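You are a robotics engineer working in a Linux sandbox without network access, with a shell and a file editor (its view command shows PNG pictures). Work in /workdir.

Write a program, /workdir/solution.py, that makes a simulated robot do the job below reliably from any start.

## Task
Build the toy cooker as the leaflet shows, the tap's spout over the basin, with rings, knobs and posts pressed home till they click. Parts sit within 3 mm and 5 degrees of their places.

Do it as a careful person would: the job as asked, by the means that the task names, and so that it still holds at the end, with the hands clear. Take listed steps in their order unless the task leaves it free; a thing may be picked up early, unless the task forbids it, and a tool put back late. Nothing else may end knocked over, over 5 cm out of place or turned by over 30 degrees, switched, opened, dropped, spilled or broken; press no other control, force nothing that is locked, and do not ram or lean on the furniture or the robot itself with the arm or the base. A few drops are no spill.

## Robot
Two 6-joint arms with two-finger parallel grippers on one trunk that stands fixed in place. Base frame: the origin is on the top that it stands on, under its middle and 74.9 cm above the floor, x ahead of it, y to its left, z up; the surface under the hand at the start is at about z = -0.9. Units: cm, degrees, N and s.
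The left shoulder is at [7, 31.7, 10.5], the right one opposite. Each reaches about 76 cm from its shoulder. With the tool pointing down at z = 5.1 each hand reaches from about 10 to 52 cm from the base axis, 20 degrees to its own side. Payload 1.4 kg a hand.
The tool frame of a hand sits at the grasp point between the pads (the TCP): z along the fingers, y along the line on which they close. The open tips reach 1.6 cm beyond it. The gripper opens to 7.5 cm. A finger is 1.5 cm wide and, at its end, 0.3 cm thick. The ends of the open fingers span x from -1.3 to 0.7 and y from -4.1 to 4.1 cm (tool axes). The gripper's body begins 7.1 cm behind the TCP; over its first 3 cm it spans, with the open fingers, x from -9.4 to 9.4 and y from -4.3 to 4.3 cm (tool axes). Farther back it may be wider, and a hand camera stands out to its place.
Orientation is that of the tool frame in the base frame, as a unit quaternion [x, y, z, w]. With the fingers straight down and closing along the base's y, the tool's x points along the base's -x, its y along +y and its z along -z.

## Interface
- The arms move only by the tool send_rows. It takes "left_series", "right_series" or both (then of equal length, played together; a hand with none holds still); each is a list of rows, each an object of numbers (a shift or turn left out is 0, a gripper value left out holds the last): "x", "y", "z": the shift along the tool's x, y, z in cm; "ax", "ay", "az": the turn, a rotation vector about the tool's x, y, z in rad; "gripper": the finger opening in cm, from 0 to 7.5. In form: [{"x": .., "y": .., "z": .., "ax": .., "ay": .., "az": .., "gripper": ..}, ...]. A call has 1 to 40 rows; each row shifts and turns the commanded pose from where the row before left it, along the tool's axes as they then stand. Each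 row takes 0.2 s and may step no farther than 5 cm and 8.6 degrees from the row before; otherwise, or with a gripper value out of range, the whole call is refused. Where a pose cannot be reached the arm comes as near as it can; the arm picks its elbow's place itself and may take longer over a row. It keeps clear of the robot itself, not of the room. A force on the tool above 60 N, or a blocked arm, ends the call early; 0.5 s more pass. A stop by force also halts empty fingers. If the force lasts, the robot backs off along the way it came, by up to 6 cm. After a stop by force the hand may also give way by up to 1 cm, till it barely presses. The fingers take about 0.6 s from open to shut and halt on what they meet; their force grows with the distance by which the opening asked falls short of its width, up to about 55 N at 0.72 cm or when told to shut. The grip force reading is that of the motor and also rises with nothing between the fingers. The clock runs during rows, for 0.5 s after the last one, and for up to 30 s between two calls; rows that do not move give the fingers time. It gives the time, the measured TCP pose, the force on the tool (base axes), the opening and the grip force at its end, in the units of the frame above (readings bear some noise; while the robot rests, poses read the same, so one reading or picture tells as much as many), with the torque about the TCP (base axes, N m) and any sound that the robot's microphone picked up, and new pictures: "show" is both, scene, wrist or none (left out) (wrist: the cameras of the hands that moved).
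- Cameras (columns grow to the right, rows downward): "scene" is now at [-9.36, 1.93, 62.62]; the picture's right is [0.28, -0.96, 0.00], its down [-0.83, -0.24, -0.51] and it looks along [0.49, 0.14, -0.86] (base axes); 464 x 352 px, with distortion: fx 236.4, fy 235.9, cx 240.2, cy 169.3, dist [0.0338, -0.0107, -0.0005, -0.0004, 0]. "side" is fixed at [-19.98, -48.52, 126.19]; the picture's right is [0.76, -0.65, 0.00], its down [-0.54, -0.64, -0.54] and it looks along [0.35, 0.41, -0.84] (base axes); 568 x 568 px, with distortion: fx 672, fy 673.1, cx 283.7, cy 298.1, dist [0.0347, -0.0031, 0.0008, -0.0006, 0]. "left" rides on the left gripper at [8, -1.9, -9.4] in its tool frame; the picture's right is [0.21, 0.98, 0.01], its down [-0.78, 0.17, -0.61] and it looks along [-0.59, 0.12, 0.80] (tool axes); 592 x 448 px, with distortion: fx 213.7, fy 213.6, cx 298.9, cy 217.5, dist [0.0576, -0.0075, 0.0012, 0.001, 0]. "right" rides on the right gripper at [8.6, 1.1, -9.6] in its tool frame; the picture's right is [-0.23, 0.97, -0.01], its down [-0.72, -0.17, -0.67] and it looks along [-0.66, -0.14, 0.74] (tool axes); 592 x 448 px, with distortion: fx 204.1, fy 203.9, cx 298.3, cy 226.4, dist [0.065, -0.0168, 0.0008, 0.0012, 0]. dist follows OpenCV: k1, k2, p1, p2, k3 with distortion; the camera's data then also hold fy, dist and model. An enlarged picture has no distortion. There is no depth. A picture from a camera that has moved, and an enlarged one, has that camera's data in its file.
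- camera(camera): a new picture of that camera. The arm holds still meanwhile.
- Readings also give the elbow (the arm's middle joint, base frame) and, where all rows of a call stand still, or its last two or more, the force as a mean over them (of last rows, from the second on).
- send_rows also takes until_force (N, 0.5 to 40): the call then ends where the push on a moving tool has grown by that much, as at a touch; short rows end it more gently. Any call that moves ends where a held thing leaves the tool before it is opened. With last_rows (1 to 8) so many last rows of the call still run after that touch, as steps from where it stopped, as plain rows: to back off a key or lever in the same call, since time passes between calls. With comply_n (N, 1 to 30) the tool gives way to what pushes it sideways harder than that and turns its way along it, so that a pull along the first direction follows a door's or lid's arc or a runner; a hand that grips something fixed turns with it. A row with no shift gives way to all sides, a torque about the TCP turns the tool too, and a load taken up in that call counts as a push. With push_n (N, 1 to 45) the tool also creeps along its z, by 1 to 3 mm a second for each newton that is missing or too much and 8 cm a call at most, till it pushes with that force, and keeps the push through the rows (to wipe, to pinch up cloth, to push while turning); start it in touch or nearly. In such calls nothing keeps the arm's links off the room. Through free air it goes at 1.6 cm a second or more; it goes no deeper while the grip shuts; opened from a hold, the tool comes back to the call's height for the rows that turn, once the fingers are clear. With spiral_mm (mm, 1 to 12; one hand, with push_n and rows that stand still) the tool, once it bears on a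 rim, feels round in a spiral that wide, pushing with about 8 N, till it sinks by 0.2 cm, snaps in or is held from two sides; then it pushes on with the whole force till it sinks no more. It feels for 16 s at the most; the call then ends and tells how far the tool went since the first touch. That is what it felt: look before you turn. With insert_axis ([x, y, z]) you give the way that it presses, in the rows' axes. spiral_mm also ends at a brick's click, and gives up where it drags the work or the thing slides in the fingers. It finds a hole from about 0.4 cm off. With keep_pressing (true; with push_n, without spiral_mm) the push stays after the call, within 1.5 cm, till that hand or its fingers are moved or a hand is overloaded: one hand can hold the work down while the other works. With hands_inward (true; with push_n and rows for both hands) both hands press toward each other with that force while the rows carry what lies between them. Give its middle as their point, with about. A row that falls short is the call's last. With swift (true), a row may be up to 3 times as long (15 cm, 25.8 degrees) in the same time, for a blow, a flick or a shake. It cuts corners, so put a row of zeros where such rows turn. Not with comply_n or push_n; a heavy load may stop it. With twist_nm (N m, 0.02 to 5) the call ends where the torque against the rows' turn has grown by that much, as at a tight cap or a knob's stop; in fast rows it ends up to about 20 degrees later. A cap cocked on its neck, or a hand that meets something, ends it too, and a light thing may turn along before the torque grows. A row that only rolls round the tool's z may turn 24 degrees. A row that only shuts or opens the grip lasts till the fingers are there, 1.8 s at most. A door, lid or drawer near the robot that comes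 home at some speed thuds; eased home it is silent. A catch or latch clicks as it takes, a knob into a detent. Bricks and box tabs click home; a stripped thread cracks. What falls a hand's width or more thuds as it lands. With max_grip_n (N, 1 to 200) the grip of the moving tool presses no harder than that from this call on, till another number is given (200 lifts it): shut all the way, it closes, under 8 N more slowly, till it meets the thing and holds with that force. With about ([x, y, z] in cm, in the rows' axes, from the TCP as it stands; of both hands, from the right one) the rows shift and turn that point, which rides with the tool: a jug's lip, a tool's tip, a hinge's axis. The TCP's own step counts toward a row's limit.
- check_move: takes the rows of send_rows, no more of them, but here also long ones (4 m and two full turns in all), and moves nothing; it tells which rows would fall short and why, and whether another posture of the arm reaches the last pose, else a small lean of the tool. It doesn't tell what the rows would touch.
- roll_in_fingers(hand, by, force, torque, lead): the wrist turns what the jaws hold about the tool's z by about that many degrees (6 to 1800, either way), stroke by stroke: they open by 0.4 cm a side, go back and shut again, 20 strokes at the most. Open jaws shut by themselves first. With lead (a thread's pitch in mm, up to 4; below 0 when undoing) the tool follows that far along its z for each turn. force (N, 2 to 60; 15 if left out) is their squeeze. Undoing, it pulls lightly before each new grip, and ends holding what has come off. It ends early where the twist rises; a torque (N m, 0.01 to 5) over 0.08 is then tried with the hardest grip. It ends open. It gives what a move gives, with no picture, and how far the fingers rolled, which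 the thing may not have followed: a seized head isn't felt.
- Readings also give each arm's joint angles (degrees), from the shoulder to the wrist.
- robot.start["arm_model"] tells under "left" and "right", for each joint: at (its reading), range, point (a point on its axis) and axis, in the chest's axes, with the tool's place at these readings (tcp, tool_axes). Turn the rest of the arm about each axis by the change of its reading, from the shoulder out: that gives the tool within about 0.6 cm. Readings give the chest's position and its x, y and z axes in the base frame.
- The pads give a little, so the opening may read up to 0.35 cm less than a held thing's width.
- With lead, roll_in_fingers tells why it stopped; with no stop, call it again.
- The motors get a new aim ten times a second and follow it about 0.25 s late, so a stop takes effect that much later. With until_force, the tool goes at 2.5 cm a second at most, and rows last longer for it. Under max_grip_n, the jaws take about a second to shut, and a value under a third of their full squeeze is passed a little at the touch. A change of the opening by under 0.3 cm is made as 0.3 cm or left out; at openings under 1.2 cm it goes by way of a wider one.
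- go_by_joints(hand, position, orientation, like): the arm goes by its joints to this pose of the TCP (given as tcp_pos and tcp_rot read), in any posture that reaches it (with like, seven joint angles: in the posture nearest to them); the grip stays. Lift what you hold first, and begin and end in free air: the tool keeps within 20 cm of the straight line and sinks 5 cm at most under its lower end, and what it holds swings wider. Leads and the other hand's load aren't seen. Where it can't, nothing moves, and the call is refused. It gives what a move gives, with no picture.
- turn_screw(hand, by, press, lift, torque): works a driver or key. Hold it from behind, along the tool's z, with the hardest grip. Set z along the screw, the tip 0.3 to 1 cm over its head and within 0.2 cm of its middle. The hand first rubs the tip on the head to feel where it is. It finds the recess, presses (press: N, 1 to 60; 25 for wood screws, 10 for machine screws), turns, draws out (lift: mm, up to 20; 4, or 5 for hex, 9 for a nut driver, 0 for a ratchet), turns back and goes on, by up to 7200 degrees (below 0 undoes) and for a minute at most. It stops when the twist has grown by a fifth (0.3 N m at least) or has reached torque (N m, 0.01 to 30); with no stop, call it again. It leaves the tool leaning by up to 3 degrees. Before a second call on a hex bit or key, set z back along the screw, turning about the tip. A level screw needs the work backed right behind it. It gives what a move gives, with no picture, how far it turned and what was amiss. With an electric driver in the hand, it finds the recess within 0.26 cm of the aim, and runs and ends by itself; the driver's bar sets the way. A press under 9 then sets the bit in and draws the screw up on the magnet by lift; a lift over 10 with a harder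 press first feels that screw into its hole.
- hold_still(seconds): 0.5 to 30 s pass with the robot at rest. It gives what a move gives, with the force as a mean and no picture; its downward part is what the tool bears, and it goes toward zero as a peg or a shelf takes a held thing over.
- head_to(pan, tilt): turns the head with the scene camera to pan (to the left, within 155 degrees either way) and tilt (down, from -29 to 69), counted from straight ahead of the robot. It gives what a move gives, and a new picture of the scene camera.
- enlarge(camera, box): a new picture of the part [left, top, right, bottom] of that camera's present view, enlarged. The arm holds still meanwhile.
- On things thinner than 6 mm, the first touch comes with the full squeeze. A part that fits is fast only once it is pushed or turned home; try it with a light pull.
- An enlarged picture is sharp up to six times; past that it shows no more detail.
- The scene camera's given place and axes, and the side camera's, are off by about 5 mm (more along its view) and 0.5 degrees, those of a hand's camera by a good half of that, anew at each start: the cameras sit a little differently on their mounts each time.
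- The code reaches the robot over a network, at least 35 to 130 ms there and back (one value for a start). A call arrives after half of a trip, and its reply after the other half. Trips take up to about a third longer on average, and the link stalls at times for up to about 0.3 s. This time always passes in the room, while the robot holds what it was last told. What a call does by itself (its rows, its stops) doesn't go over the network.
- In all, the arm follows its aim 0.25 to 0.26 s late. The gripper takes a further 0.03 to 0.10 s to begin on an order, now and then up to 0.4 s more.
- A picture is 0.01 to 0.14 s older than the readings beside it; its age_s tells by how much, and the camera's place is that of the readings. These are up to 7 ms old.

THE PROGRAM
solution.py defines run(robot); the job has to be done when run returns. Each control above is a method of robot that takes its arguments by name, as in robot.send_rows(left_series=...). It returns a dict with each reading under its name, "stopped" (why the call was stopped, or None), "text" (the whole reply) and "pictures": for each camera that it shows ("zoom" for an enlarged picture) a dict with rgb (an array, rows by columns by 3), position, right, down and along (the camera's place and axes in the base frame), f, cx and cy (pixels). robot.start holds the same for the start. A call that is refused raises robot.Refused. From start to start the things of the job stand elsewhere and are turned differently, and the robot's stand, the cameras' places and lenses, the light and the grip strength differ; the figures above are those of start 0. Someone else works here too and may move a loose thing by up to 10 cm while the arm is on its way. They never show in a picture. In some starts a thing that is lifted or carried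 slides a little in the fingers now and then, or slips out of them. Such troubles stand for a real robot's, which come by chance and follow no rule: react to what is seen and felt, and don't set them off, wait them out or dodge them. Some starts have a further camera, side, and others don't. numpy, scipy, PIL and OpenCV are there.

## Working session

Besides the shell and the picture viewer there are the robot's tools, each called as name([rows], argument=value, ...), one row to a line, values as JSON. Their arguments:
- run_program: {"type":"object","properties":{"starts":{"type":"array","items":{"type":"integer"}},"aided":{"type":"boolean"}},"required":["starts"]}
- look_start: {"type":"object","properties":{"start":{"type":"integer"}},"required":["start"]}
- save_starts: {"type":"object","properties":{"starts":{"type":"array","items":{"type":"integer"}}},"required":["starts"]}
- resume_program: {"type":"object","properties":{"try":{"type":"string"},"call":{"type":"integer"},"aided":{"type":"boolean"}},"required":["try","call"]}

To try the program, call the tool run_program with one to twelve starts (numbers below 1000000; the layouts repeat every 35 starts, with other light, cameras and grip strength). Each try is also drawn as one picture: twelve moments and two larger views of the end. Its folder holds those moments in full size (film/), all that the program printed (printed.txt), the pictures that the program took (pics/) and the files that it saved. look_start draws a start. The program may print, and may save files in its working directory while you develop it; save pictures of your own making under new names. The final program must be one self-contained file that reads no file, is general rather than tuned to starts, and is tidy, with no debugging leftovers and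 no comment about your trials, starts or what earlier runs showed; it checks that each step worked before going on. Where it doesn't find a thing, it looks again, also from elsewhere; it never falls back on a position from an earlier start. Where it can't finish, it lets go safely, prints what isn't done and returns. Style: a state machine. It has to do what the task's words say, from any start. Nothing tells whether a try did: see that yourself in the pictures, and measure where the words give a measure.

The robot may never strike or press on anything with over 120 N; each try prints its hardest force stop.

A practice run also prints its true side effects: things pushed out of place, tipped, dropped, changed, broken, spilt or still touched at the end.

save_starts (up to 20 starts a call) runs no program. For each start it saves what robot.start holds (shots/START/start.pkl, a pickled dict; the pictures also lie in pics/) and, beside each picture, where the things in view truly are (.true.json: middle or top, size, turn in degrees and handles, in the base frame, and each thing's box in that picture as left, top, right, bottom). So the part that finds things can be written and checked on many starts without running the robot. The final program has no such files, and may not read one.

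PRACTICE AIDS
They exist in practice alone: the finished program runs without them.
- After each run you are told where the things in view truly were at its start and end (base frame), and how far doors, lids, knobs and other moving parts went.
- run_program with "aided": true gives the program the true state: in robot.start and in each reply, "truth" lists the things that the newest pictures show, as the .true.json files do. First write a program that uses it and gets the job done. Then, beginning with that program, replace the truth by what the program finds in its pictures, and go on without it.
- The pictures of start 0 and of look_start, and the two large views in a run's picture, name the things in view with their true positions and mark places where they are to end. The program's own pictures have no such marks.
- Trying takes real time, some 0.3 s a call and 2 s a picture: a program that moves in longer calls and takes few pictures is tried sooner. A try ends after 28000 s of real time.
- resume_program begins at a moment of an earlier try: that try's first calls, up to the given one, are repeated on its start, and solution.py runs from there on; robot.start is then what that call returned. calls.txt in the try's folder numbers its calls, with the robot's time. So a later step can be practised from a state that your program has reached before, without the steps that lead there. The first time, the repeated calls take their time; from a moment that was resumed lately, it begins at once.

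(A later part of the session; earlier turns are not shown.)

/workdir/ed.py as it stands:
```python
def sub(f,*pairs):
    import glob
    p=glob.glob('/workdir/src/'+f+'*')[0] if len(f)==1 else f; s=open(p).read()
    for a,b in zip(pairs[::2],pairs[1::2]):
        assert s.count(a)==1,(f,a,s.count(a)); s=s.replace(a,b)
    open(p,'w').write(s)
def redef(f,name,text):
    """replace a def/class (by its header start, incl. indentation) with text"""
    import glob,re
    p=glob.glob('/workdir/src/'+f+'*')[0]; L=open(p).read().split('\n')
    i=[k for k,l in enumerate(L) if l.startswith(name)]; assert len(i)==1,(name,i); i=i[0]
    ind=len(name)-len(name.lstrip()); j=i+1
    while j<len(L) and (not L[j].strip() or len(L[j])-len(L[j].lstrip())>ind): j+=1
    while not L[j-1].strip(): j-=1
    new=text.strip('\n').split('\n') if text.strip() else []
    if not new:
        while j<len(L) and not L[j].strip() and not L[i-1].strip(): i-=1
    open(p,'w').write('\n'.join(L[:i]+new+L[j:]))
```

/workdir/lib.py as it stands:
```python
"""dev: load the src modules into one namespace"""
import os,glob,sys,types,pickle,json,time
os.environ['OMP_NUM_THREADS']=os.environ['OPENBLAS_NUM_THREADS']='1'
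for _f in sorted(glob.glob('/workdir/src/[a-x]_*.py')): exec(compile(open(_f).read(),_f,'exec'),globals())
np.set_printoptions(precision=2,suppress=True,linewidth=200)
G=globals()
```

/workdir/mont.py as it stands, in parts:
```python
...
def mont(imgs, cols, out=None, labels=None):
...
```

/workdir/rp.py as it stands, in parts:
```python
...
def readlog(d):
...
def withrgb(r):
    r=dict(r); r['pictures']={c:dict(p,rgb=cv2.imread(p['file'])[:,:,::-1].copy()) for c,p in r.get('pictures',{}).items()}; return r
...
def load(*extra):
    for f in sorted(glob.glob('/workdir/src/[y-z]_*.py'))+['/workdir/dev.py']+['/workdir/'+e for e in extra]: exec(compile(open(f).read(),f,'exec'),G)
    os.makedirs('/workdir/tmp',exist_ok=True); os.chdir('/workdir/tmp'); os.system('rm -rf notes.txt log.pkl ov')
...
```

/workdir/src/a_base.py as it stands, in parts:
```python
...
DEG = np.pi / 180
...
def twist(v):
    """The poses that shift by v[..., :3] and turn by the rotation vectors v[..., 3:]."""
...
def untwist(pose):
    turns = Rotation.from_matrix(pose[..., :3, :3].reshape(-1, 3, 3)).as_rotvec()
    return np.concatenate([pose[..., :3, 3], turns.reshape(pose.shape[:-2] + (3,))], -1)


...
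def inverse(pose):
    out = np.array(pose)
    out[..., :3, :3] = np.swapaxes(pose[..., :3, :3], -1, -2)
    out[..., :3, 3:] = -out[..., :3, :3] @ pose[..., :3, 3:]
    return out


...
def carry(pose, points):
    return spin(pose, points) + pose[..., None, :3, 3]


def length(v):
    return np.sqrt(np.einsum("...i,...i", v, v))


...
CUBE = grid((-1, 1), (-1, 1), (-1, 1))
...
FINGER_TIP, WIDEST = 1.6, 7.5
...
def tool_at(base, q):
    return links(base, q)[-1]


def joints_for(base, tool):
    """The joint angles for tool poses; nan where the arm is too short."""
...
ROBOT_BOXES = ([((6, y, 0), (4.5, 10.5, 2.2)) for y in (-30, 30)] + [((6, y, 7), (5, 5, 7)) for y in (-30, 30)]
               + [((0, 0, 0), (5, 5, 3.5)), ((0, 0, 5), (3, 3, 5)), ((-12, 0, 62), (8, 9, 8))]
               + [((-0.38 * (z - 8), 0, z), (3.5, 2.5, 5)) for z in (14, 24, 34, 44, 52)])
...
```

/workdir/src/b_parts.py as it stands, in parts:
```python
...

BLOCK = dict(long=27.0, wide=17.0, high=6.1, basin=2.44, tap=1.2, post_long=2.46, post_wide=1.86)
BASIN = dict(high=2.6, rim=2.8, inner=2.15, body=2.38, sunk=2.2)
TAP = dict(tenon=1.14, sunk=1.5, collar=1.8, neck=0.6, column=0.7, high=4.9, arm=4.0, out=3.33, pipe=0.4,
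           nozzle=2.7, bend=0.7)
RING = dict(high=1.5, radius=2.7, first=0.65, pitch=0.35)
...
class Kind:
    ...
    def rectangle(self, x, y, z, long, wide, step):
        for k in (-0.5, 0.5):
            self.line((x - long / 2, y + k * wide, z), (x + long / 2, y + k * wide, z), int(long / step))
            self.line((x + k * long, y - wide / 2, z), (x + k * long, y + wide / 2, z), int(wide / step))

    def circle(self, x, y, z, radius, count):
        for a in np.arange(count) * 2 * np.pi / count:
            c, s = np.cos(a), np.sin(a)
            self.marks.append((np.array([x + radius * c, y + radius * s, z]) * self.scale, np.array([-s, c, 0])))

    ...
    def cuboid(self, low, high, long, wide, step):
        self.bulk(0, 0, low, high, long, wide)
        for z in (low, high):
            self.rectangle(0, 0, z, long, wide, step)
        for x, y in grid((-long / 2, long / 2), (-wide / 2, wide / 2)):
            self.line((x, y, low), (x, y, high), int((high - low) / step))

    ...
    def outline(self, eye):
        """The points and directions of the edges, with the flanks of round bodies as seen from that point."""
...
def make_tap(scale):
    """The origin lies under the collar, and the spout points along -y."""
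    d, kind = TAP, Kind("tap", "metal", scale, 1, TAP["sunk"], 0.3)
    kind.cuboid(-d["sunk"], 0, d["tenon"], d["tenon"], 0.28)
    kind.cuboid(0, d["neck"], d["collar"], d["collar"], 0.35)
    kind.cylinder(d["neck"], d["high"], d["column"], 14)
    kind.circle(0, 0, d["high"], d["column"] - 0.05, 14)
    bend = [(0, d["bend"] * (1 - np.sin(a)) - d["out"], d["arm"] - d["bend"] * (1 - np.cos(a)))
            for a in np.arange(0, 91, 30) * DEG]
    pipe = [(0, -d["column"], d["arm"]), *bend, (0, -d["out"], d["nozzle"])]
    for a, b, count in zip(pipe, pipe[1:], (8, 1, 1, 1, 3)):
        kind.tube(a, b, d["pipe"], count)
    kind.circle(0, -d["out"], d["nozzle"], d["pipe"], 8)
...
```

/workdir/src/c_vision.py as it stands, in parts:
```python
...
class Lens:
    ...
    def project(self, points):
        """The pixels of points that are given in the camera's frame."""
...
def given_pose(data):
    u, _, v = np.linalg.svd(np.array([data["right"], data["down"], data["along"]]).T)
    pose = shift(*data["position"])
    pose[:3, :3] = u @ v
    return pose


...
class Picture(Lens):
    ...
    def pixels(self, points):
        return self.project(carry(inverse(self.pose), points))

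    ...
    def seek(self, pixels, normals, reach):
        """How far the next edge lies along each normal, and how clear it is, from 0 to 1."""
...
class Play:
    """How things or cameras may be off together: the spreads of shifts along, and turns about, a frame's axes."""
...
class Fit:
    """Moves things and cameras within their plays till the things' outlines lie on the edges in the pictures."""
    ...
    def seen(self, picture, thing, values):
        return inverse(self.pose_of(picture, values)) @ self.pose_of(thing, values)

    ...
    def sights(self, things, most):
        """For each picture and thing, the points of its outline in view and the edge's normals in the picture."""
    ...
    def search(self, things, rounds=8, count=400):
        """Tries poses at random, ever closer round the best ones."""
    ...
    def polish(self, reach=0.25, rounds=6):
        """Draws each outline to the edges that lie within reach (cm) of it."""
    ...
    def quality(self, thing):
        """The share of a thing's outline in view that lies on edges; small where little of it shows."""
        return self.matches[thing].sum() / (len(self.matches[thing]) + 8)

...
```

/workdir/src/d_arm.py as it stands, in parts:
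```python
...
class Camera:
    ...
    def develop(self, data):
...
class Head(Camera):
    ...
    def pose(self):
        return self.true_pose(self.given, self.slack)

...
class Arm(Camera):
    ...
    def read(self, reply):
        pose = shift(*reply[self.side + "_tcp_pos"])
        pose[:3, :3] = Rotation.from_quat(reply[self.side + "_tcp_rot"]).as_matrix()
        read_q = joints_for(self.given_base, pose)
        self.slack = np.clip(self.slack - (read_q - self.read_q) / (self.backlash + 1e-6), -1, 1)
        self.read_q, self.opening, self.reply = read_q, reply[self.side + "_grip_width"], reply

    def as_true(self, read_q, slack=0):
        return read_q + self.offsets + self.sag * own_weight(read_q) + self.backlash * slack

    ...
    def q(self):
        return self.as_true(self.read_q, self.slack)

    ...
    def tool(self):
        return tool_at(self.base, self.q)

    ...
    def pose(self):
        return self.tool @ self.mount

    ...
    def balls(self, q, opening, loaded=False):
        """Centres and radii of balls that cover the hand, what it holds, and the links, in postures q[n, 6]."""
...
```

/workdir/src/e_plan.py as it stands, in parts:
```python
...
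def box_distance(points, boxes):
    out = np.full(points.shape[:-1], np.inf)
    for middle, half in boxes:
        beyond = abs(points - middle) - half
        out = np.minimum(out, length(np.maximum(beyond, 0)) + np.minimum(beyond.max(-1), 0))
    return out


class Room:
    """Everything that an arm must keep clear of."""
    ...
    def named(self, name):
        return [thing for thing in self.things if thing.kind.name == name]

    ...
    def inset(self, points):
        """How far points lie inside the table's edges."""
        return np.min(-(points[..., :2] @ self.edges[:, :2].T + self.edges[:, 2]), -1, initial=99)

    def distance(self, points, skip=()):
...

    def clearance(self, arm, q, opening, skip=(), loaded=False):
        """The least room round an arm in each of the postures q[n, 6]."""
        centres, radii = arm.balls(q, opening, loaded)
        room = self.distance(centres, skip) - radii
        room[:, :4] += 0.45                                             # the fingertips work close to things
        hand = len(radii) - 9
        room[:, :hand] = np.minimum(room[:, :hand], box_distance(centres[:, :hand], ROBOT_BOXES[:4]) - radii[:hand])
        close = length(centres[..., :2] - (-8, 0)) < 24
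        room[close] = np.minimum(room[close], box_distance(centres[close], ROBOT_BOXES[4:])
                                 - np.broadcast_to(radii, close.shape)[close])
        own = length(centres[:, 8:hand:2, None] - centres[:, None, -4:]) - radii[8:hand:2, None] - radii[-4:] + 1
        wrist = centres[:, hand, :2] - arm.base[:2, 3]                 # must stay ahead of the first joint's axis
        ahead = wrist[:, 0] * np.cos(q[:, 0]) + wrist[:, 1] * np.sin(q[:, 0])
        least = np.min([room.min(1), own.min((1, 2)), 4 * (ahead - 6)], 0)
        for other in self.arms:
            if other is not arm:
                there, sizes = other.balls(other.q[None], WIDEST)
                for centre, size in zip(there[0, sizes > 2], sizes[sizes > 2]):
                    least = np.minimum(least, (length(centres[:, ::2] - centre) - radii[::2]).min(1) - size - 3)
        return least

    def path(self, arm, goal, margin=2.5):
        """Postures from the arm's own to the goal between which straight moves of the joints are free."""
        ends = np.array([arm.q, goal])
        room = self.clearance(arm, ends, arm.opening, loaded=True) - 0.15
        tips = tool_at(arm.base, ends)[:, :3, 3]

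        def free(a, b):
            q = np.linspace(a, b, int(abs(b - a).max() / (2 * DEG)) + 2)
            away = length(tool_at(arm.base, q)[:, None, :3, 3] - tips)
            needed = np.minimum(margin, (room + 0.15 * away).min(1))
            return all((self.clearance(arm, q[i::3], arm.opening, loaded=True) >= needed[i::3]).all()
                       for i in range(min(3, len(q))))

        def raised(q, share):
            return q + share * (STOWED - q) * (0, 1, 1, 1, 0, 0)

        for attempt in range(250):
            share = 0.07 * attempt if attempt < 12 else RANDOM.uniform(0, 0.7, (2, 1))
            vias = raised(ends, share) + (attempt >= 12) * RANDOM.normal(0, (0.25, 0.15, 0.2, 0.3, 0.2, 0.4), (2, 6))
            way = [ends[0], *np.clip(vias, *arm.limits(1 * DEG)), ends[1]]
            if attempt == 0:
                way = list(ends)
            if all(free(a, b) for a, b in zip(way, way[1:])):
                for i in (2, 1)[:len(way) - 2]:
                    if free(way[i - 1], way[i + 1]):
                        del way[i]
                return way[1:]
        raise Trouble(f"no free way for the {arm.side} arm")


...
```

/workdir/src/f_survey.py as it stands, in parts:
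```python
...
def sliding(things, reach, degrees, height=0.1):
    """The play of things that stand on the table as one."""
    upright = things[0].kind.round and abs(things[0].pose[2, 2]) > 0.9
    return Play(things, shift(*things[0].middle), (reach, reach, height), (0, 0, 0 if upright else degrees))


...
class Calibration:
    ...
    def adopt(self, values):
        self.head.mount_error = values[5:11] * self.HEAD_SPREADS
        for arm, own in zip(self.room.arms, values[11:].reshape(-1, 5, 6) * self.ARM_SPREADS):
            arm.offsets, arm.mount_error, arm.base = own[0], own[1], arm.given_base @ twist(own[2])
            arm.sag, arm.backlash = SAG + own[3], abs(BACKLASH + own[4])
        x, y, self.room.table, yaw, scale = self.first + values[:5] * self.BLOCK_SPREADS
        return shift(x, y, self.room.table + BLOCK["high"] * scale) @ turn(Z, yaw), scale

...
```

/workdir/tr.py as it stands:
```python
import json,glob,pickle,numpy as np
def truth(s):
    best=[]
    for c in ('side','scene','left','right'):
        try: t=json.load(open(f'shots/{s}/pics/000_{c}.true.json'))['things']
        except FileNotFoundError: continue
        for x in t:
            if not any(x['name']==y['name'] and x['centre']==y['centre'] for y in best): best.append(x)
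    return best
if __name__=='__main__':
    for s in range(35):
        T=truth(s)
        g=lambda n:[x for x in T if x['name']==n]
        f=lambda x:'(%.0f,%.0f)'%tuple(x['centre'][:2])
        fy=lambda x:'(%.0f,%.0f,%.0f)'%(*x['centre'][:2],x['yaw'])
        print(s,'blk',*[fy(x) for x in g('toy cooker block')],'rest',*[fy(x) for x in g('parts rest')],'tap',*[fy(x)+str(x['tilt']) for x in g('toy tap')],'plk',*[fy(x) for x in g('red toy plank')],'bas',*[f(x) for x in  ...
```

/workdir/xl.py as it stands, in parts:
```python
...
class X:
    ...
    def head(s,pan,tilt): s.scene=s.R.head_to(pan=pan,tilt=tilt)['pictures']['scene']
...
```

View /workdir/runs/012_start12/ov/138_measure_1.jpg

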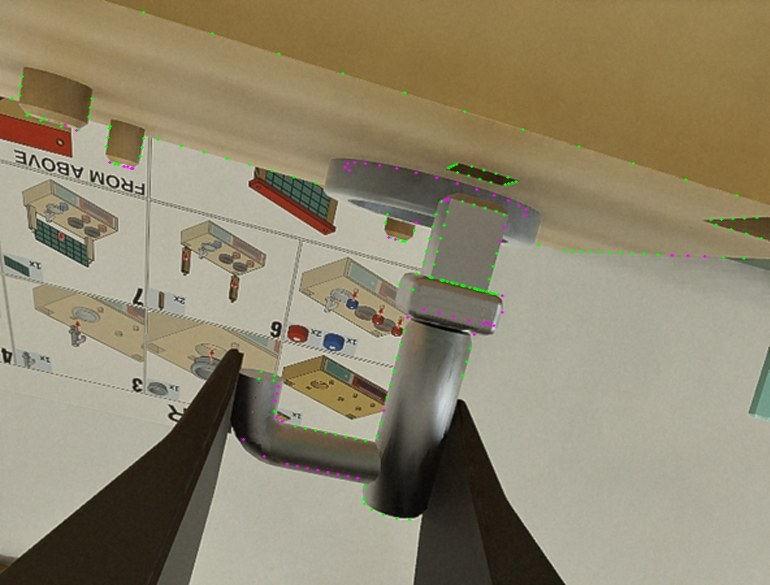

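View /workdir/runs/012_start12/ov/124_locate_0.jpg

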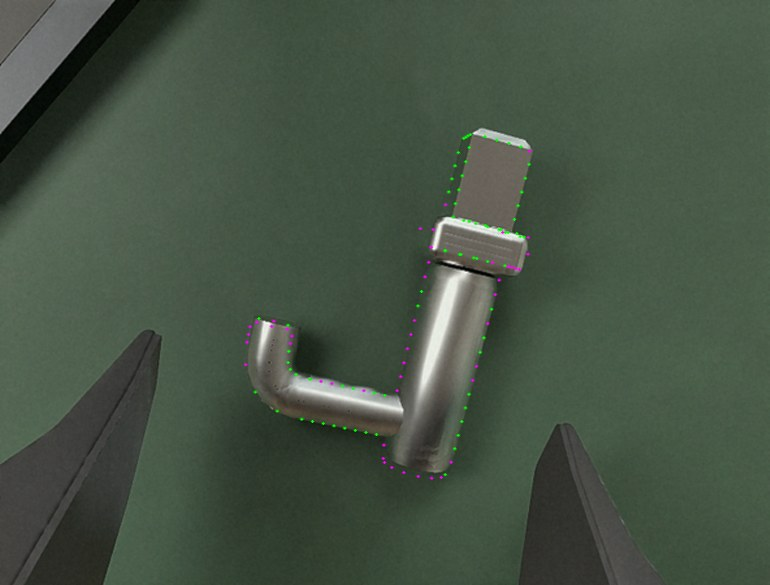

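```bash
cd /workdir && cat > t4.py <<'EOF'
from rp import *
L=readlog('/workdir/runs/012_start12'); load()
job=G['restore']('/workdir/runs/012_start12/st/0116_TAKE.pkl',None)
arm=job.room.arms[0]
for t in job.room.things: print(t.kind.name,t.middle,t.place)
for i in (117,118,119,120):
    r=L[i][2]; print(i,len(L[i][1].get('left_series',[])),r['time'],r['left_tcp_pos'],r['left_contact_force'],r['stopped'],[l for l in r['text'].split('\n') if ':' not in l or 'ound' in l])
P=tool_at(arm.given_base,arm.command)
for row in L[118][1]['left_series']:
    P=P@twist([row[k] for k in ('x','y','z','ax','ay','az')]); q=arm.as_true(joints_for(arm.given_base,P))
    c,rad=arm.balls(q[None],7.0)
    d=[(box_distance(carry(inverse(t.pose),c[0]),t.kind.boxes)-rad).min() for t in job.room.things if t.kind.name in('rest','post','board')]
    print(P[:3,3],q/DEG,np.array(d))
for i in (0,117,118): print([(t['name'],t['centre'],t['tilt']) for t in L[i][2].get('truth',[]) if 'post' in t['name'] or 'board' in t['name']])
EOF
python3 t4.py
```

```text
block [28.98 -4.23  3.6 ] table
leaflet [ 61.02 -16.14  12.47] table
rest [37.34 26.93  1.04] table
board [40.1  27.03  5.67] rest
post [34.63 35.    7.53] rest
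post [35.65 18.37  7.53] rest
plank [ 38.42 -46.43   0.75] table
ring [ 14.16 -52.98   0.66] table
ring [ 22.18 -35.25   0.69] table
red knob [ 20.07 -43.13   0.95] table
red knob [ 15.74 -22.47   0.98] table
blue knob [ 43.08 -11.13   1.  ] table
basin [30.98  2.41  5.43] home
tap [15.13 23.74  0.83] table
117 2 263.2 [26.11, 30.81, 62.11] [0.2, 0.8, -1.0] None []
118 30 269.8 [18.06, 19.25, 7.15] [0.1, 1.8, -0.2] None []
119 6 271.7 [18.07, 19.17, 4.91] [0.0, 0.1, 0.7] None []
120 4 273.1 [18.04, 19.26, 4.62] [0.1, 0.3, -0.1] None []
[26.7  30.61 61.66] [ -0.5  -44.51 110.08 -23.98   0.04   0.1 ] [29.15 33.71 27.44 29.98]
[28.26 30.24 60.59] [ -1.45 -43.45 110.2  -21.93   0.1    0.29] [29.09 33.61 27.33 29.91]
[30.46 29.59 58.87] [ -2.91 -41.9  110.39 -18.87   0.21   0.57] [29.   33.27 27.16 29.68]
[33.14 28.57 56.38] [ -4.84 -39.84 110.66 -14.79   0.34   0.96] [28.86 30.82 26.57 27.15]
[35.49 27.4  53.7 ] [ -6.77 -37.79 110.92 -10.71   0.48   1.34] [28.72 28.46 24.53 24.65]
[37.52 26.13 50.87] [ -8.7  -35.74 111.18  -6.65   0.62   1.72] [28.57 26.2  22.63 22.21]
[39.19 24.78 47.91] [-10.62 -33.69 111.44  -2.59   0.75   2.1 ] [28.42 24.08 20.9  19.86]
[40.5  23.39 44.87] [-12.53 -31.65 111.7    1.45   0.89   2.48] [28.26 22.12 19.37 17.63]
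[41.45 22.   41.76] [-14.44 -29.61 111.96   5.48   1.03   2.86] [26.88 20.37 18.06 15.57]
[42.04 20.62 38.63] [-16.35 -27.58 112.22   9.5    1.16   3.23] [24.98 18.87 16.99 13.72]
[42.29 19.31 35.51] [-18.25 -25.56 112.47  13.51   1.3    3.61] [23.26 17.66 16.18 12.14]
[42.2  18.08 32.44] [-20.14 -23.54 112.73  17.51   1.43   3.98] [21.73 16.79 15.63 10.9 ]
[41.8  16.96 29.43] [-22.03 -21.53 112.99  21.49   1.57   4.36] [20.44 15.9  15.34 10.07]
[41.12 15.98 26.53] [-23.91 -19.53 113.24  25.46   1.7    4.73] [19.41 13.26 15.28  9.67]
[40.17 15.14 23.75] [-25.79 -17.53 113.5   29.42   1.83   5.1 ] [18.65 10.69 15.31  8.53]
[39.   14.48 21.13] [-27.66 -15.53 113.75  33.37   1.97   5.47] [16.24  8.16 15.51  5.75]
[37.62 13.99 18.69] [-29.53 -13.55 114.    37.31   2.1    5.84] [13.92  6.19 15.11  3.03]
[36.08 13.68 16.44] [-31.39 -11.56 114.26  41.24   2.23   6.21] [11.85  5.28 14.71  0.56]
[34.41 13.55 14.41] [-33.25  -9.59 114.51  45.15   2.36   6.58] [10.34  5.33 14.38 -0.41]
[32.65 13.6  12.61] [-35.1   -7.61 114.76  49.06   2.5    6.94] [ 8.68  6.35 14.22  0.16]
[30.83 13.82 11.04] [-36.95  -5.64 115.01  52.96   2.63   7.31] [ 7.49  7.31 14.21  1.09]
[28.97 14.21  9.72] [-38.79  -3.68 115.26  56.86   2.76   7.67] [ 6.99  7.94 14.33  1.84]
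[27.13 14.73  8.65] [-40.63  -1.72 115.51  60.74   2.89   8.04] [ 7.09  8.15 14.55  2.63]
[25.31 15.39  7.84] [-42.47   0.24 115.76  64.62   3.02   8.4 ] [ 7.86  8.63 14.84  3.51]
[23.56 16.14  7.28] [-44.31   2.2  116.01  68.5    3.15   8.76] [ 8.74  9.53 15.18  4.53]
[21.89 16.98  6.97] [-46.15   4.16 116.26  72.38   3.28   9.13] [ 9.32 10.7  15.54  5.52]
[20.33 17.87  6.9 ] [-47.98   6.11 116.51  76.25   3.41   9.49] [ 9.09 11.95 15.9   6.6 ]
[19.24 18.56  7.  ] [-49.36   7.58 116.69  79.15   3.51   9.76] [ 9.2  12.89 16.18  7.45]
[18.55 19.02  7.13] [-50.27   8.56 116.82  81.09   3.57   9.94] [ 9.39 13.51 16.37  8.02]
[18.22 19.25  7.22] [-50.73   9.04 116.88  82.06   3.61  10.03] [ 9.51 13.82 16.46  8.31]
[('tiled back board', [41.8, 27.1, 4.8], 6), ('grooved post', [36.3, 35.2, 6.8], 0), ('grooved post', [37.3, 18.5, 6.8], 0)]
[('tiled back board', [41.8, 27.1, 4.8], 6), ('grooved post', [36.3, 35.2, 6.8], 0), ('grooved post', [37.3, 18.5, 6.8], 0)]
[('tiled back board', [43.6, 28.1, 4.8], 6), ('grooved post', [38.5, 36.6, 6.8], 8), ('grooved post', [38.7, 19.9, 6.8], 8)]
```

```bash
cd /workdir && cat >> t4.py <<'EOF'
room=job.room
print('clear',room.clearance(arm,q[None],7.0))
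c,rad=arm.balls(q[None],7.0)
print((room.distance(c[0])-rad).round(1))
h=room.heights
im=cv2.applyColorMap((h*20).clip(0,255).astype(np.uint8),cv2.COLORMAP_JET); im=cv2.resize(im,None,fx=5,fy=5,interpolation=cv2.INTER_NEAREST)
for t in room.things:
    for m,hf in t.kind.boxes:
        p=(carry(t.pose,m+hf*CUBE)[:,:2]-Room.CORNER[:2]+.5)*5; cv2.polylines(im,[cv2.convexHull(p[:,::-1].astype(np.int32))],True,(255,255,255))
ins=room.inset(np.moveaxis(np.indices(im.shape[:2]),0,-1)/5+Room.CORNER[:2]); im[abs(ins)<.15]=(0,255,255)
cv2.imwrite('/workdir/v/a.png',im[::-1,::-1])
EOF
python3 t4.py | tail -8
```

```text
[18.55 19.02  7.13] [-50.27   8.56 116.82  81.09   3.57   9.94] [ 9.39 13.51 16.37  8.02]
[18.22 19.25  7.22] [-50.73   9.04 116.88  82.06   3.61  10.03] [ 9.51 13.82 16.46  8.31]
[('tiled back board', [41.8, 27.1, 4.8], 6), ('grooved post', [36.3, 35.2, 6.8], 0), ('grooved post', [37.3, 18.5, 6.8], 0)]
[('tiled back board', [41.8, 27.1, 4.8], 6), ('grooved post', [36.3, 35.2, 6.8], 0), ('grooved post', [37.3, 18.5, 6.8], 0)]
[('tiled back board', [43.6, 28.1, 4.8], 6), ('grooved post', [38.5, 36.6, 6.8], 8), ('grooved post', [38.7, 19.9, 6.8], 8)]
clear [2.58]
[ 6.   5.7  5.6  5.2  6.4  6.1  6.1  5.6  7.   6.6  6.7  6.1  7.8  7.4  7.7  7.1  7.3  6.9  8.9  8.4  8.5  8.1  7.7  7.7 10.1  9.5  9.6  9.3  8.8  7.9  7.6  6.6 10.8 10.6  9.7  8.8  8.1  7.1  6.6
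  5.5  5.2  3.9  4.8  3.9  3.6  4.   6.7  5.8  5.5  5.9  8.8  8.1  7.9  8.2 10.3 10.3 10.2 10.3  6.7  8.4 10.1 10.7 10.7 10.7  7.7  7.5  7.7  7.7  7.7  7.7  7.7  7.   7.   7.   7. ]
```

View /workdir/v/a.png

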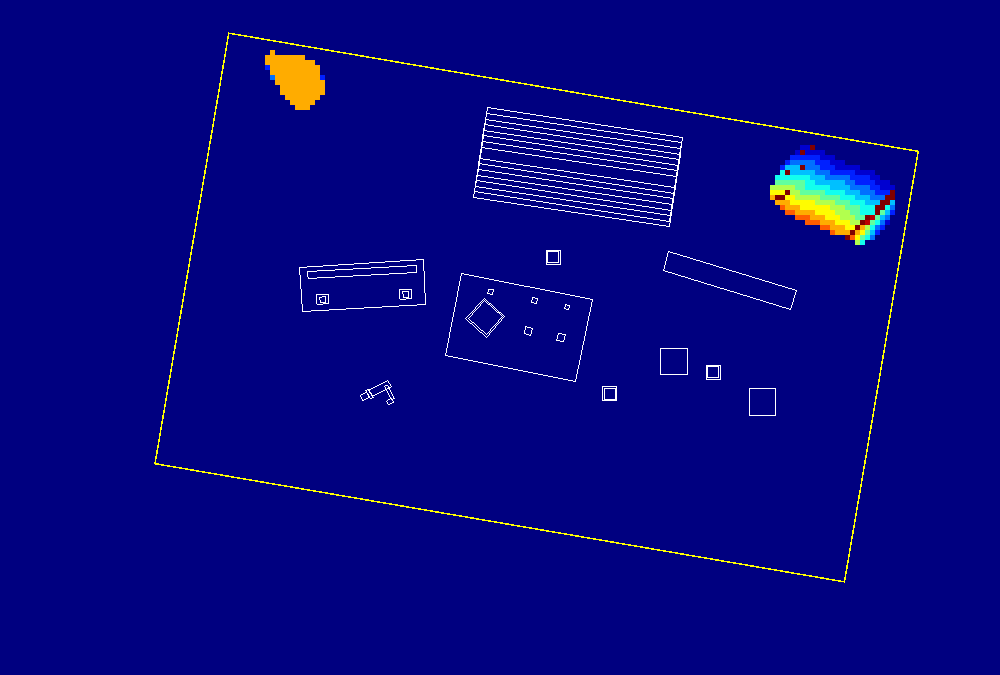

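```bash
cd /workdir && cat >> t4.py <<'EOF'
print('start clear',room.clearance(arm,arm.q[None],7.0))
c,rad=arm.balls(arm.q[None],7.0); print(c[0,-11:],len(rad))
EOF
python3 t4.py | tail -12
```

```text
start clear [-15.96]
[[ 12.77  30.81  50.56]
 [  8.07  30.79  54.29]
 [  8.17  30.74  44.76]
 [  2.36  30.68  41.85]
 [ -3.01  30.62  39.16]
 [ -8.37  30.56  36.47]
 [-13.74  30.51  33.79]
 [-11.05  30.5   28.42]
 [ -7.12  30.52  24.72]
 [ -2.75  30.53  20.6 ]
 [  1.61  30.55  16.48]] 75
```

```bash
cd /workdir && python3 - <<'EOF'
from ed import *
redef('e','    def clearance','''
    def clearances(self, arm, q, opening, skip=(), loaded=False):
        """The room that an arm has in the postures q[n, 6] from things, the trunk, itself and the other arm."""
        centres, radii = arm.balls(q, opening, loaded)
        things = self.distance(centres, skip) - radii
        things[:, :4] += 0.45                                           # the fingertips work close to things
        trunk = np.full(things.shape, self.FAR)
        trunk[:, :-9] = box_distance(centres[:, :-9], ROBOT_BOXES[:4])
        close = length(centres[..., :2] - (-8, 0)) < 24
        trunk[close] = np.minimum(trunk[close], box_distance(centres[close], ROBOT_BOXES[4:]))
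        own = length(centres[:, 8:-9:2, None] - centres[:, None, -4:]) - radii[8:-9:2, None] - radii[-4:] + 1
        wrist = centres[:, -11, :2] - arm.base[:2, 3]                   # must stay ahead of the first joint's axis
        ahead = wrist[:, 0] * np.cos(q[:, 0]) + wrist[:, 1] * np.sin(q[:, 0])
        other, = set(self.arms) - {arm}
        there, sizes = other.balls(other.q[None], WIDEST)
        apart = [(length(centres[:, ::2] - centre) - radii[::2]).min(1) - size - 3
                 for centre, size in zip(there[0, sizes > 2], sizes[sizes > 2])]
        return np.array([things.min(1), (trunk - radii).min(1), own.min((1, 2)), 4 * (ahead - 6), np.min(apart, 0)])

    def clearance(self, arm, q, opening, skip=(), loaded=False):
        return self.clearances(arm, q, opening, skip, loaded).min(0)
''')
sub('e','''        room = self.clearance(arm, ends, arm.opening, loaded=True) - 0.15
''','''        room = self.clearances(arm, ends, arm.opening, loaded=True)[:, None] - 0.15
''','''            needed = np.minimum(margin, (room + 0.15 * away).min(1))
            return all((self.clearance(arm, q[i::3], arm.opening, loaded=True) >= needed[i::3]).all()
''','''            needed = np.minimum(margin, (room + 0.15 * away).min(2))
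            return all((self.clearances(arm, q[i::3], arm.opening, loaded=True) >= needed[:, i::3]).all()
''')
EOF
cat > pa.py <<'EOF'
"""pa.py: helpers to get pictures + job state at a call of a run"""
from rp import *
class Run:
    def __init__(s,d):
        s.d=os.path.abspath(d if d.startswith('/') else '/workdir/runs/'+d); s.L=readlog(s.d)
        if 'restore' not in G: load()
        s.snaps=sorted(glob.glob(s.d+'/st/*.pkl'),key=lambda f:(os.path.basename(f)[:4],os.path.getmtime(f))); s.base=int(os.path.basename(s.snaps[0])[:4])
    def job(s,call):
        f=[x for x in s.snaps if int(os.path.basename(x)[:4])<=call][-1]; job=G['restore'](f,None)
        for i in range(int(os.path.basename(f)[:4])+1,call+1):
            n,k,r=s.L[i-s.base]
            for a in job.room.arms:
                if a.side+'_series' in k: a.read(r)
            if n=='head_to': job.head.given=given_pose(r['pictures']['scene'])
        return job
    def pic(s,call,job=None):
        job=job or s.job(call); n,k,r=s.L[call-s.base]; name=k.get('camera','scene')
        cam=job.head if name=='scene' else [a for a in job.room.arms if a.side==name][0]
        return cam.develop(list(withrgb(r)['pictures'].values())[0])
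    def truth(s,call):
        for i in range(call-s.base,-1,-1):
            if s.L[i][2].get('truth'): return s.L[i][2]['truth']
EOF
cat > t5.py <<'EOF'
from pa import *
R=Run('012_start12')
print([(i,n,k.get('camera')) for i,(n,k,r) in enumerate(R.L) if r.get('pictures') and i>75])
import tr; os.chdir('/workdir')
rows={}
for s in range(35):
    T=tr.truth(s); L=[t for t in T if 'block' in t['name']][0]['size'][0]
    for t in T: rows.setdefault(t['name'],[]).append(np.array(t['size'])*27/L)
for k,v in rows.items(): print(k,np.mean(v,0).round(3),np.std(v,0))
EOF
python3 t5.py
```

```text
[(76, 'enlarge', 'scene'), (81, 'enlarge', 'right'), (83, 'enlarge', 'right'), (95, 'camera', 'right'), (96, 'enlarge', 'right'), (100, 'camera', 'right'), (101, 'enlarge', 'right'), (113, 'camera', 'right'), (114, 'enlarge', 'right'), (121, 'enlarge', 'left'), (124, 'enlarge', 'left'), (133, 'camera', 'left'), (134, 'enlarge', 'left'), (138, 'camera', 'left'), (139, 'enlarge', 'left'), (152, 'camera', 'left'), (153, 'enlarge', 'left'), (166, 'camera', 'left'), (167, 'enlarge', 'left'), (180, 'camera', 'left'), (181, 'enlarge', 'left'), (194, 'camera', 'left'), (195, 'enlarge', 'left'), (208, 'camera', 'left'), (209, 'enlarge', 'left'), (222, 'camera', 'left'), (223, 'enlarge', 'left')]
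toy cooker block [27.  17.   7.7] [0.   0.03 0.03]
toy sink basin [5.6 5.6 2.6] [0.03 0.03 0.03]
toy tap [1.8  4.63 6.4 ] [0.03 0.03 0.03]
tiled back board [22.08  0.6  10.4 ] [0.03 0.03 0.03]
red toy plank [27.    3.98  1.6 ] [0.   0.03 0.03]
toy hob ring [5.4 5.4 1.5] [0.03 0.03 0.03]
red toy knob [2.79 2.79 2.  ] [0.03 0.03 0.03]
blue toy knob [2.79 2.79 2.  ] [0.03 0.03 0.03]
grooved post [ 2.4   1.8  14.29] [0.03 0.03 0.03]
parts rest [25.   9.   2.2] [0.04 0.03 0.03]
pencil case [20.49  6.22  6.02] [1.28 0.38 0.37]
leaflet [41.79 19.16 26.39] [2.73 1.25 1.73]
ball of twine [7.37 7.37 7.06] [0.43 0.43 0.44]
```

```bash
cd /workdir && python3 - <<'EOF'
import cv2,glob
from rp import *
L=readlog('/workdir/runs/012_start12')
f=lambda i:cv2.imread(list(L[i][2]['pictures'].values())[0]['file'])
a=cv2.resize(f(124)[85:375,175:425],None,fx=2.6,fy=2.6,interpolation=cv2.INTER_CUBIC); b=cv2.resize(f(139)[115:405,170:420],None,fx=2.6,fy=2.6,interpolation=cv2.INTER_CUBIC)
cv2.imwrite('v/a.png',np.hstack([a,b]))
EOF
```

```text
(no output)
```

View /workdir/v/a.png

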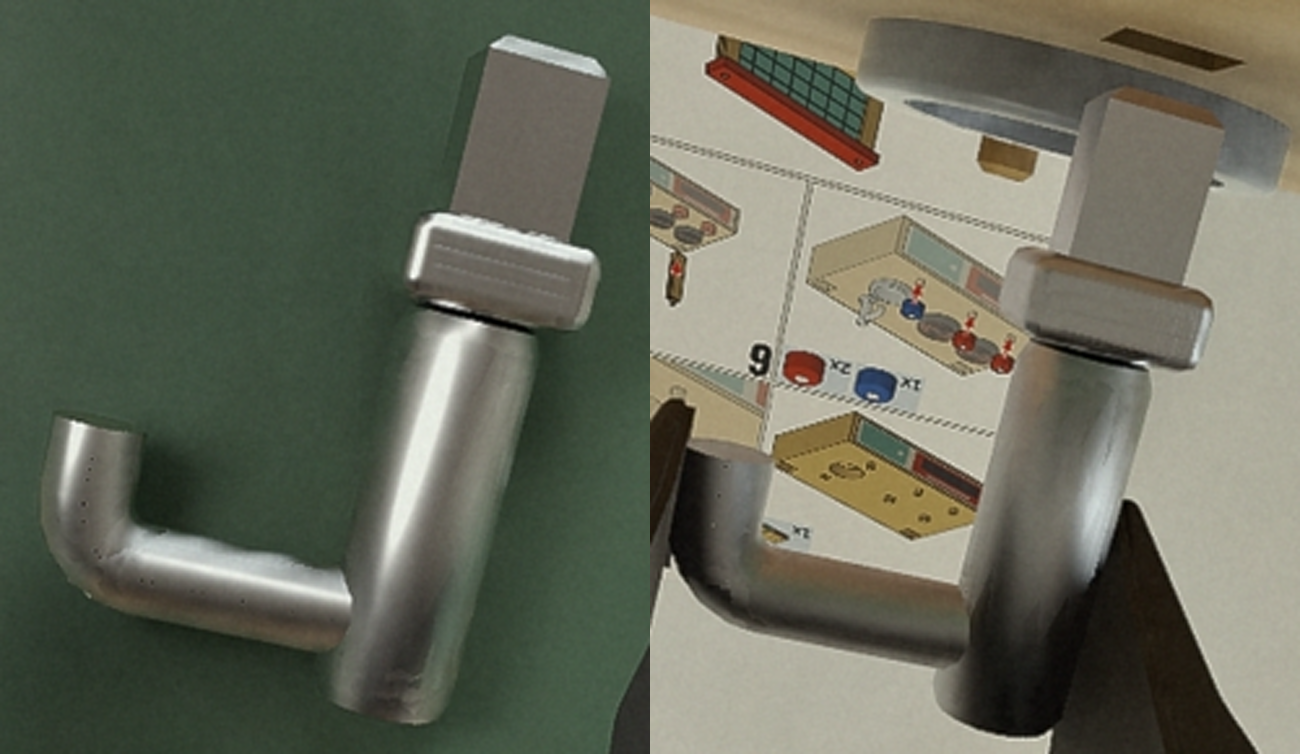

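```bash
cd /workdir && python3 - <<'EOF'
from ed import *
sub('b','''TAP = dict(tenon=1.14, sunk=1.5, collar=1.8, neck=0.6, column=0.7, high=4.9, arm=4.0, out=3.33, pipe=0.4,
           nozzle=2.7, bend=0.7)''','''TAP = dict(tenon=1.14, sunk=1.6, collar=1.72, neck=0.7, column=0.6, high=4.8, arm=4.0, out=3.3, pipe=0.42,
           nozzle=2.7, bend=0.5)''',
'''    kind.cuboid(-d["sunk"], 0, d["tenon"], d["tenon"], 0.28)
''','''    kind.cuboid(CHAMFER - d["sunk"], 0, d["tenon"], d["tenon"], 0.2)
    kind.rectangle(0, 0, -d["sunk"], *[d["tenon"] - 2 * CHAMFER] * 2, 0.2)
''','BLOCK = dict(','CHAMFER = 0.15\nBLOCK = dict(')
EOF
cat > fd.py <<'EOF'
"""fd.py: fit dims. groups: list of (pictures, thing, plays-maker, others)"""
from pa import *
def fitdims(make,D,keys,groups,prior=0.1,rounds=7,extra=None,reach=0.2):
    d0=np.array([D[k] for k in keys]); n=len(keys)
    fits=[Fit(p,[t],pl,o) for p,t,pl,o in groups]
    def setd(v):
        for k,x in zip(keys,v): D[k]=float(x)
        ks={}
        for p,t,pl,o in groups:
            if t.kind.scale not in ks: ks[t.kind.scale]=make(t.kind.scale)
            t.kind=ks[t.kind.scale]
    d=d0.copy()
    for it in range(rounds):
        setd(d); obs=[]
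        for fi,f in enumerate(fits):
            for p,t,pts,nr in f.sights(f.things,4000):
                eye=(inverse(t.pose)@p.pose)[:3,3]; allp=t.kind.outline(eye)[0]; idx=length(pts[:,None]-allp).argmin(1)
                th=carry(inverse(p.pose)@t.pose,pts); u=p.project(th); pc=p.focal[0]/th[:,2]
                o,c=p.seek(u,nr,np.clip(reach*.75**it*pc,2,14)); obs.append((fi,p,t,eye,idx,len(allp),u+o[:,None]*nr,nr,np.sqrt(c)/np.hypot(.5,.01*pc)))
        base=[t.kind.outline(eye)[0][idx] for fi,p,t,eye,idx,*_ in obs]; der=[]
        for j in range(n):
            for e in (1e-5,-1e-5):
                setd(d+e*np.eye(n)[j]); o=[t.kind.outline(eye)[0] for fi,p,t,eye,*_ in obs]
                if all(len(a)==b[5] for a,b in zip(o,obs)): break
            der.append([(a[b[4]]-c)/e for a,b,c in zip(o,obs,base)])
        setd(d); cuts=np.cumsum([n]+[len(f.values) for f in fits])
        def res(x):
            out=[(x[:n]-d0)/prior,x[n:]]
            if extra: out.append(np.array(extra(dict(D,**dict(zip(keys,x[:n])))))/0.003)
            for i,(fi,p,t,eye,idx,_,u,nr,w) in enumerate(obs):
                pts=base[i]+sum((x[j]-d[j])*der[j][i] for j in range(n))
                r=w*((p.project(carry(fits[fi].seen(p,t,x[cuts[fi]:cuts[fi+1]]),pts))-u)*nr).sum(1); k=max(3*.7**it,1)
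                out.append(np.sign(r)*k*np.sqrt(np.log1p((r/k)**2)))
            return np.concatenate(out)
        s=least_squares(res,np.concatenate([d]+[f.values for f in fits]),method='lm',max_nfev=600); x=s.x; d=x[:n]
        for i,f in enumerate(fits): f.adopt(x[cuts[i]:cuts[i+1]])
    setd(d); sd=np.sqrt(np.diag(np.linalg.inv(s.jac.T@s.jac)))[:n]
    print(', '.join('%s=%.3f(%.3f)'%a for a in zip(keys,d,sd)))
    for f in fits: f.polish(0.05,1); print('q %.2f'%f.quality(f.things[0]),G['change'](f,f.things[0]))
    return fits
def show(fits,out='/workdir/v/a.png',cols=3,size=520,margin=0.5):
    ims=[]
    for f in fits:
        for p,t,pts,nr in f.sights(f.things[-1:],4000):
            u=p.pixels(carry(t.pose,pts)); c0=(u.min(0)+u.max(0))/2; w=np.ptp(u,axis=0).max()*1.15; k=size/w
            M=np.array([[k,0,size/2-k*c0[0]],[0,k,size/2-k*c0[1]]]); im=cv2.warpAffine(p.rgb[:,:,::-1],M,(size,size),flags=cv2.INTER_CUBIC)
            d,c=p.seek(u,nr,np.full(len(u),3.0))
            for a,dd,cc in zip(u@M[:,:2].T+M[:,2],d,c): cv2.circle(im,tuple(np.round(a*16).astype(int)),18,(0,255,0) if cc>.4 and abs(dd)<1.2 else (255,0,255),-1,cv2.LINE_AA,4)
            ims.append(im)
    from mont import mont; mont(ims,cols,out)
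EOF
cat > t5.py <<'EOF'
from fd import *
R=Run('012_start12'); gs=[]
job=R.job(124); tap=job.room.named('tap')[0]; ps=[R.pic(121),R.pic(124)]
Fit(ps,[tap],[sliding([tap],.5,5,.3)]).search([tap]).polish()
gs.append((ps,tap,[Play([tap],tap.pose,.2,1.5),Play(ps[:1],tap.pose,.03,.1)],[]))
job=R.job(139); tap=job.room.named('tap')[0]; arm=job.room.arms[0]; tap.pose=arm.tool@arm.grip; ps=[R.pic(139)]
Fit(ps,[tap],[Play([tap],arm.tool,.2,1)]).search([tap]).polish()
gs.append((ps,tap,[Play([tap],tap.pose,.2,1.5)],[]))
fits=fitdims(make_tap,TAP,list(TAP),gs,extra=lambda d:[d['sunk']+d['high']-6.4,d['out']+d['pipe']-3.73])
print(untwist(gs[0][1].pose)/np.repeat((1,DEG),3),gs[0][1].pose[2],job.room.table)
show(fits)
EOF
python3 t5.py
```

```text
tenon=1.138(0.005), sunk=1.622(0.004), collar=1.696(0.011), neck=0.713(0.007), column=0.669(0.005), high=4.779(0.004), arm=3.966(0.007), out=3.299(0.004), pipe=0.429(0.003), nozzle=2.620(0.009), bend=0.639(0.023)
q 0.68 [-0.01 -0.04  0.01  1.25  0.89 -0.42]
q 0.77 [ 0.05  0.03  0.02 -0.76 -0.4  -0.22]
[ 15.58  26.15   0.47  48.71  85.08 -45.18] [-1.   -0.   -0.08  0.47] 0.01228158719282435
```

View /workdir/v/a.png

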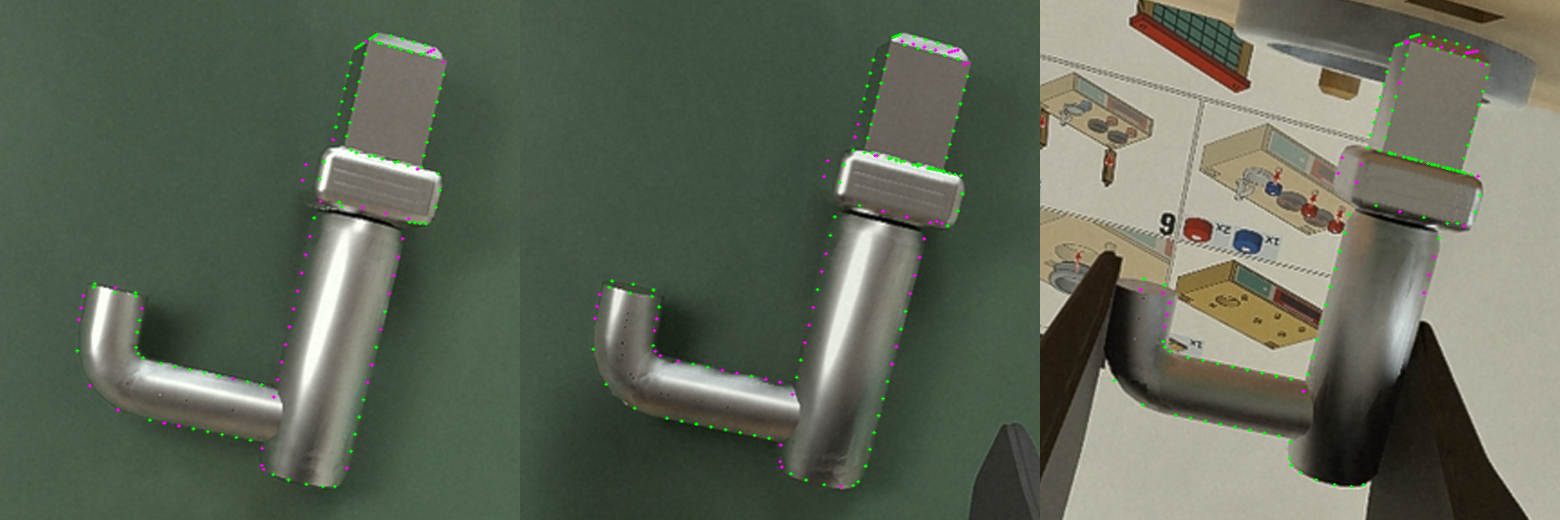

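```bash
cd /workdir && cat > tj.py <<'EOF'
"""tj.py run side a b: command vs read joints"""
from pa import *
R=Run(sys.argv[1]); side=sys.argv[2]; a,b=int(sys.argv[3]),int(sys.argv[4])
f=[x for x in R.snaps if int(os.path.basename(x)[:4])<a][-1]; job=G['restore'](f,None); arm=[x for x in job.room.arms if x.side==side][0]
P=tool_at(arm.given_base,arm.command); ref=None
for i in range(int(os.path.basename(f)[:4])+1,b+1):
    n,k,r=R.L[i-R.base]
    for row in k.get(side+'_series',[]): P=P@twist([row.get(x,0) for x in ('x','y','z','ax','ay','az')])
    if side+'_tcp_pos' not in r: continue
    arm.read(r); c=joints_for(arm.given_base,P)
    if i>=a:
        if ref is None: ref=c; print('q',c/DEG)
        print(i,'%.1f'%r['time'],n[:4],'c',(c-ref)/DEG,'lag',(c-arm.read_q)/DEG)
EOF
python3 tj.py 012_start12 left 132 176
```

```text
q [-77.72 -10.02 130.6   13.6   58.15 -40.41]
132 303.4 send c [0. 0. 0. 0. 0. 0.] lag [ 0.03  0.25  0.29 -0.67  0.26  0.16]
135 305.9 send c [ 0.17  0.6   1.71 -2.16 -0.56 -0.35] lag [ 0.25 -0.07  0.24 -0.77 -0.19  0.32]
136 307.3 send c [ 0.42  0.53  1.96 -2.94 -0.77 -0.08] lag [ 0.2  -0.07  0.26 -0.75  0.09  0.3 ]
137 308.8 send c [ 0.47  0.53  1.97 -2.91 -0.5  -0.01] lag [ 0.35 -0.11  0.29 -0.86 -0.12  0.56]
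140 310.9 send c [ 0.28  0.87  2.19 -2.87 -0.45 -0.54] lag [ 0.19  0.05  0.34 -0.79 -0.04  0.44]
141 312.4 send c [ 0.15  0.98  2.27 -2.91 -0.57 -0.48] lag [ 0.08  0.14  0.19 -0.54 -0.12  0.37]
142 313.8 send c [ 0.01  1.08  2.12 -2.66 -0.66 -0.46] lag [ 0.02  0.08 -0.   -0.44 -0.14  0.32]
143 315.3 send c [-0.1   1.02  1.93 -2.56 -0.67 -0.51] lag [-0.   -0.1  -0.02 -0.54 -0.09  0.35]
144 317.0 send c [-0.15  1.12  2.47 -3.49 -0.6  -0.59] lag [-0.07 -0.04  0.46 -1.34 -0.01  0.24]
145 318.6 send c [-0.2   1.23  3.01 -4.39 -0.52 -0.67] lag [-0.01 -0.1   0.63 -0.9  -0.21  0.42]
146 320.2 send c [-0.16  1.29  3.39 -4.26 -0.68 -0.54] lag [ 0.08  0.06  0.72 -0.37 -0.5   0.54]
147 321.9 send c [-0.19  1.67  4.04 -5.27 -0.67 -0.57] lag [ 0.06  0.47  0.94 -0.22 -0.69  0.05]
148 323.7 send c [-0.22  2.18  4.84 -6.54 -0.64 -0.62] lag [ 0.05  0.75  1.31  0.   -1.14 -0.1 ]
149 325.7 send c [-0.1   0.41  1.71 -1.78 -0.73 -0.45] lag [ 0.01 -0.63  0.19 -0.73 -0.32  0.19]
150 327.2 send c [ 0.08  0.05  1.61 -2.11 -0.86 -0.7 ] lag [ 0.18 -0.55  0.16 -0.83 -0.37  0.07]
151 328.6 send c [ 0.25  0.14  1.57 -2.21 -0.92 -0.82] lag [ 0.28 -0.51  0.14 -0.99 -0.4   0.1 ]
154 331.0 send c [ 0.04  0.46  2.11 -3.1  -0.52 -0.89] lag [ 0.03 -0.07  0.19 -0.69  0.12  0.22]
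155 332.5 send c [-0.09  0.93  2.14 -2.96 -0.03 -0.75] lag [ 0.04 -0.01  0.07 -0.15  0.09  0.16]
156 333.9 send c [-0.21  1.    2.02 -2.42 -0.02 -0.72] lag [ 0.05  0.07 -0.04 -0.39  0.22  0.2 ]
157 335.4 send c [-0.27  1.08  1.91 -2.66  0.08 -0.69] lag [-0.03 -0.02 -0.   -0.71  0.27  0.24]
158 337.0 send c [-0.34  1.24  2.45 -3.71  0.19 -0.68] lag [-0.02  0.08  0.34 -0.65  0.32  0.03]
159 338.4 send c [-0.35  1.3   2.69 -3.52  0.22 -0.87] lag [-0.14  0.16  0.    0.29  0.32 -0.28]
160 340.1 send c [-0.37  1.64  2.84 -3.3   0.24 -1.2 ] lag [-0.    0.32  0.34 -0.02  0.    0.11]
161 341.7 send c [-0.4   2.03  3.49 -4.3   0.26 -1.24] lag [-0.08  0.69  0.59 -0.06 -0.32 -0.11]
162 343.6 send c [-0.43  2.54  4.29 -5.57  0.28 -1.29] lag [ 0.    0.8   1.05  0.11 -1.01  0.08]
163 345.6 send c [-0.3   0.76  1.16 -0.81  0.2  -1.11] lag [ 0.16 -0.48  0.   -0.68 -0.36  0.41]
164 347.0 send c [-0.14  0.26  1.44 -2.2  -0.5  -0.53] lag [ 0.09 -0.46  0.13 -0.76 -0.09  0.35]
165 348.5 send c [-0.01  0.29  1.57 -2.29 -0.25 -0.5 ] lag [ 0.18 -0.33  0.25 -0.88 -0.04  0.33]
168 350.7 send c [-0.36  0.64  1.92 -2.33  0.07 -1.3 ] lag [ 0.13 -0.11  0.52 -0.94  0.09  0.14]
169 352.2 send c [-0.51  0.99  2.31 -2.52  0.3  -1.61] lag [-0.01  0.12  0.06 -0.3   0.25 -0.1 ]
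170 353.6 send c [-0.66  1.22  1.85 -1.87  0.45 -1.85] lag [-0.22  0.01  0.16 -0.83  0.52  0.13]
171 355.1 send c [-0.81  1.11  1.96 -2.4   0.69 -1.61] lag [-0.13 -0.17  0.24 -0.3   0.27 -0.14]
172 356.5 send c [-0.78  1.03  2.24 -2.17  0.48 -1.81] lag [ 0.03 -0.27 -0.04  0.24  0.04 -0.04]
173 358.0 send c [-0.64  1.19  2.43 -2.35  0.26 -1.82] lag [ 0.17 -0.08  0.2  -0.18 -0.19  0.2 ]
174 359.6 send c [-0.51  1.47  2.84 -3.02  0.04 -1.59] lag [ 0.25  0.2   0.4  -0.3  -0.48  0.26]
175 361.3 send c [-0.54  1.86  3.49 -4.02  0.06 -1.63] lag [ 0.23  0.43  0.69  0.01 -0.84  0.06]
176 363.1 send c [-0.57  2.36  4.29 -5.29  0.08 -1.67] lag [ 0.27  0.72  1.08  0.23 -1.14 -0.11]
```

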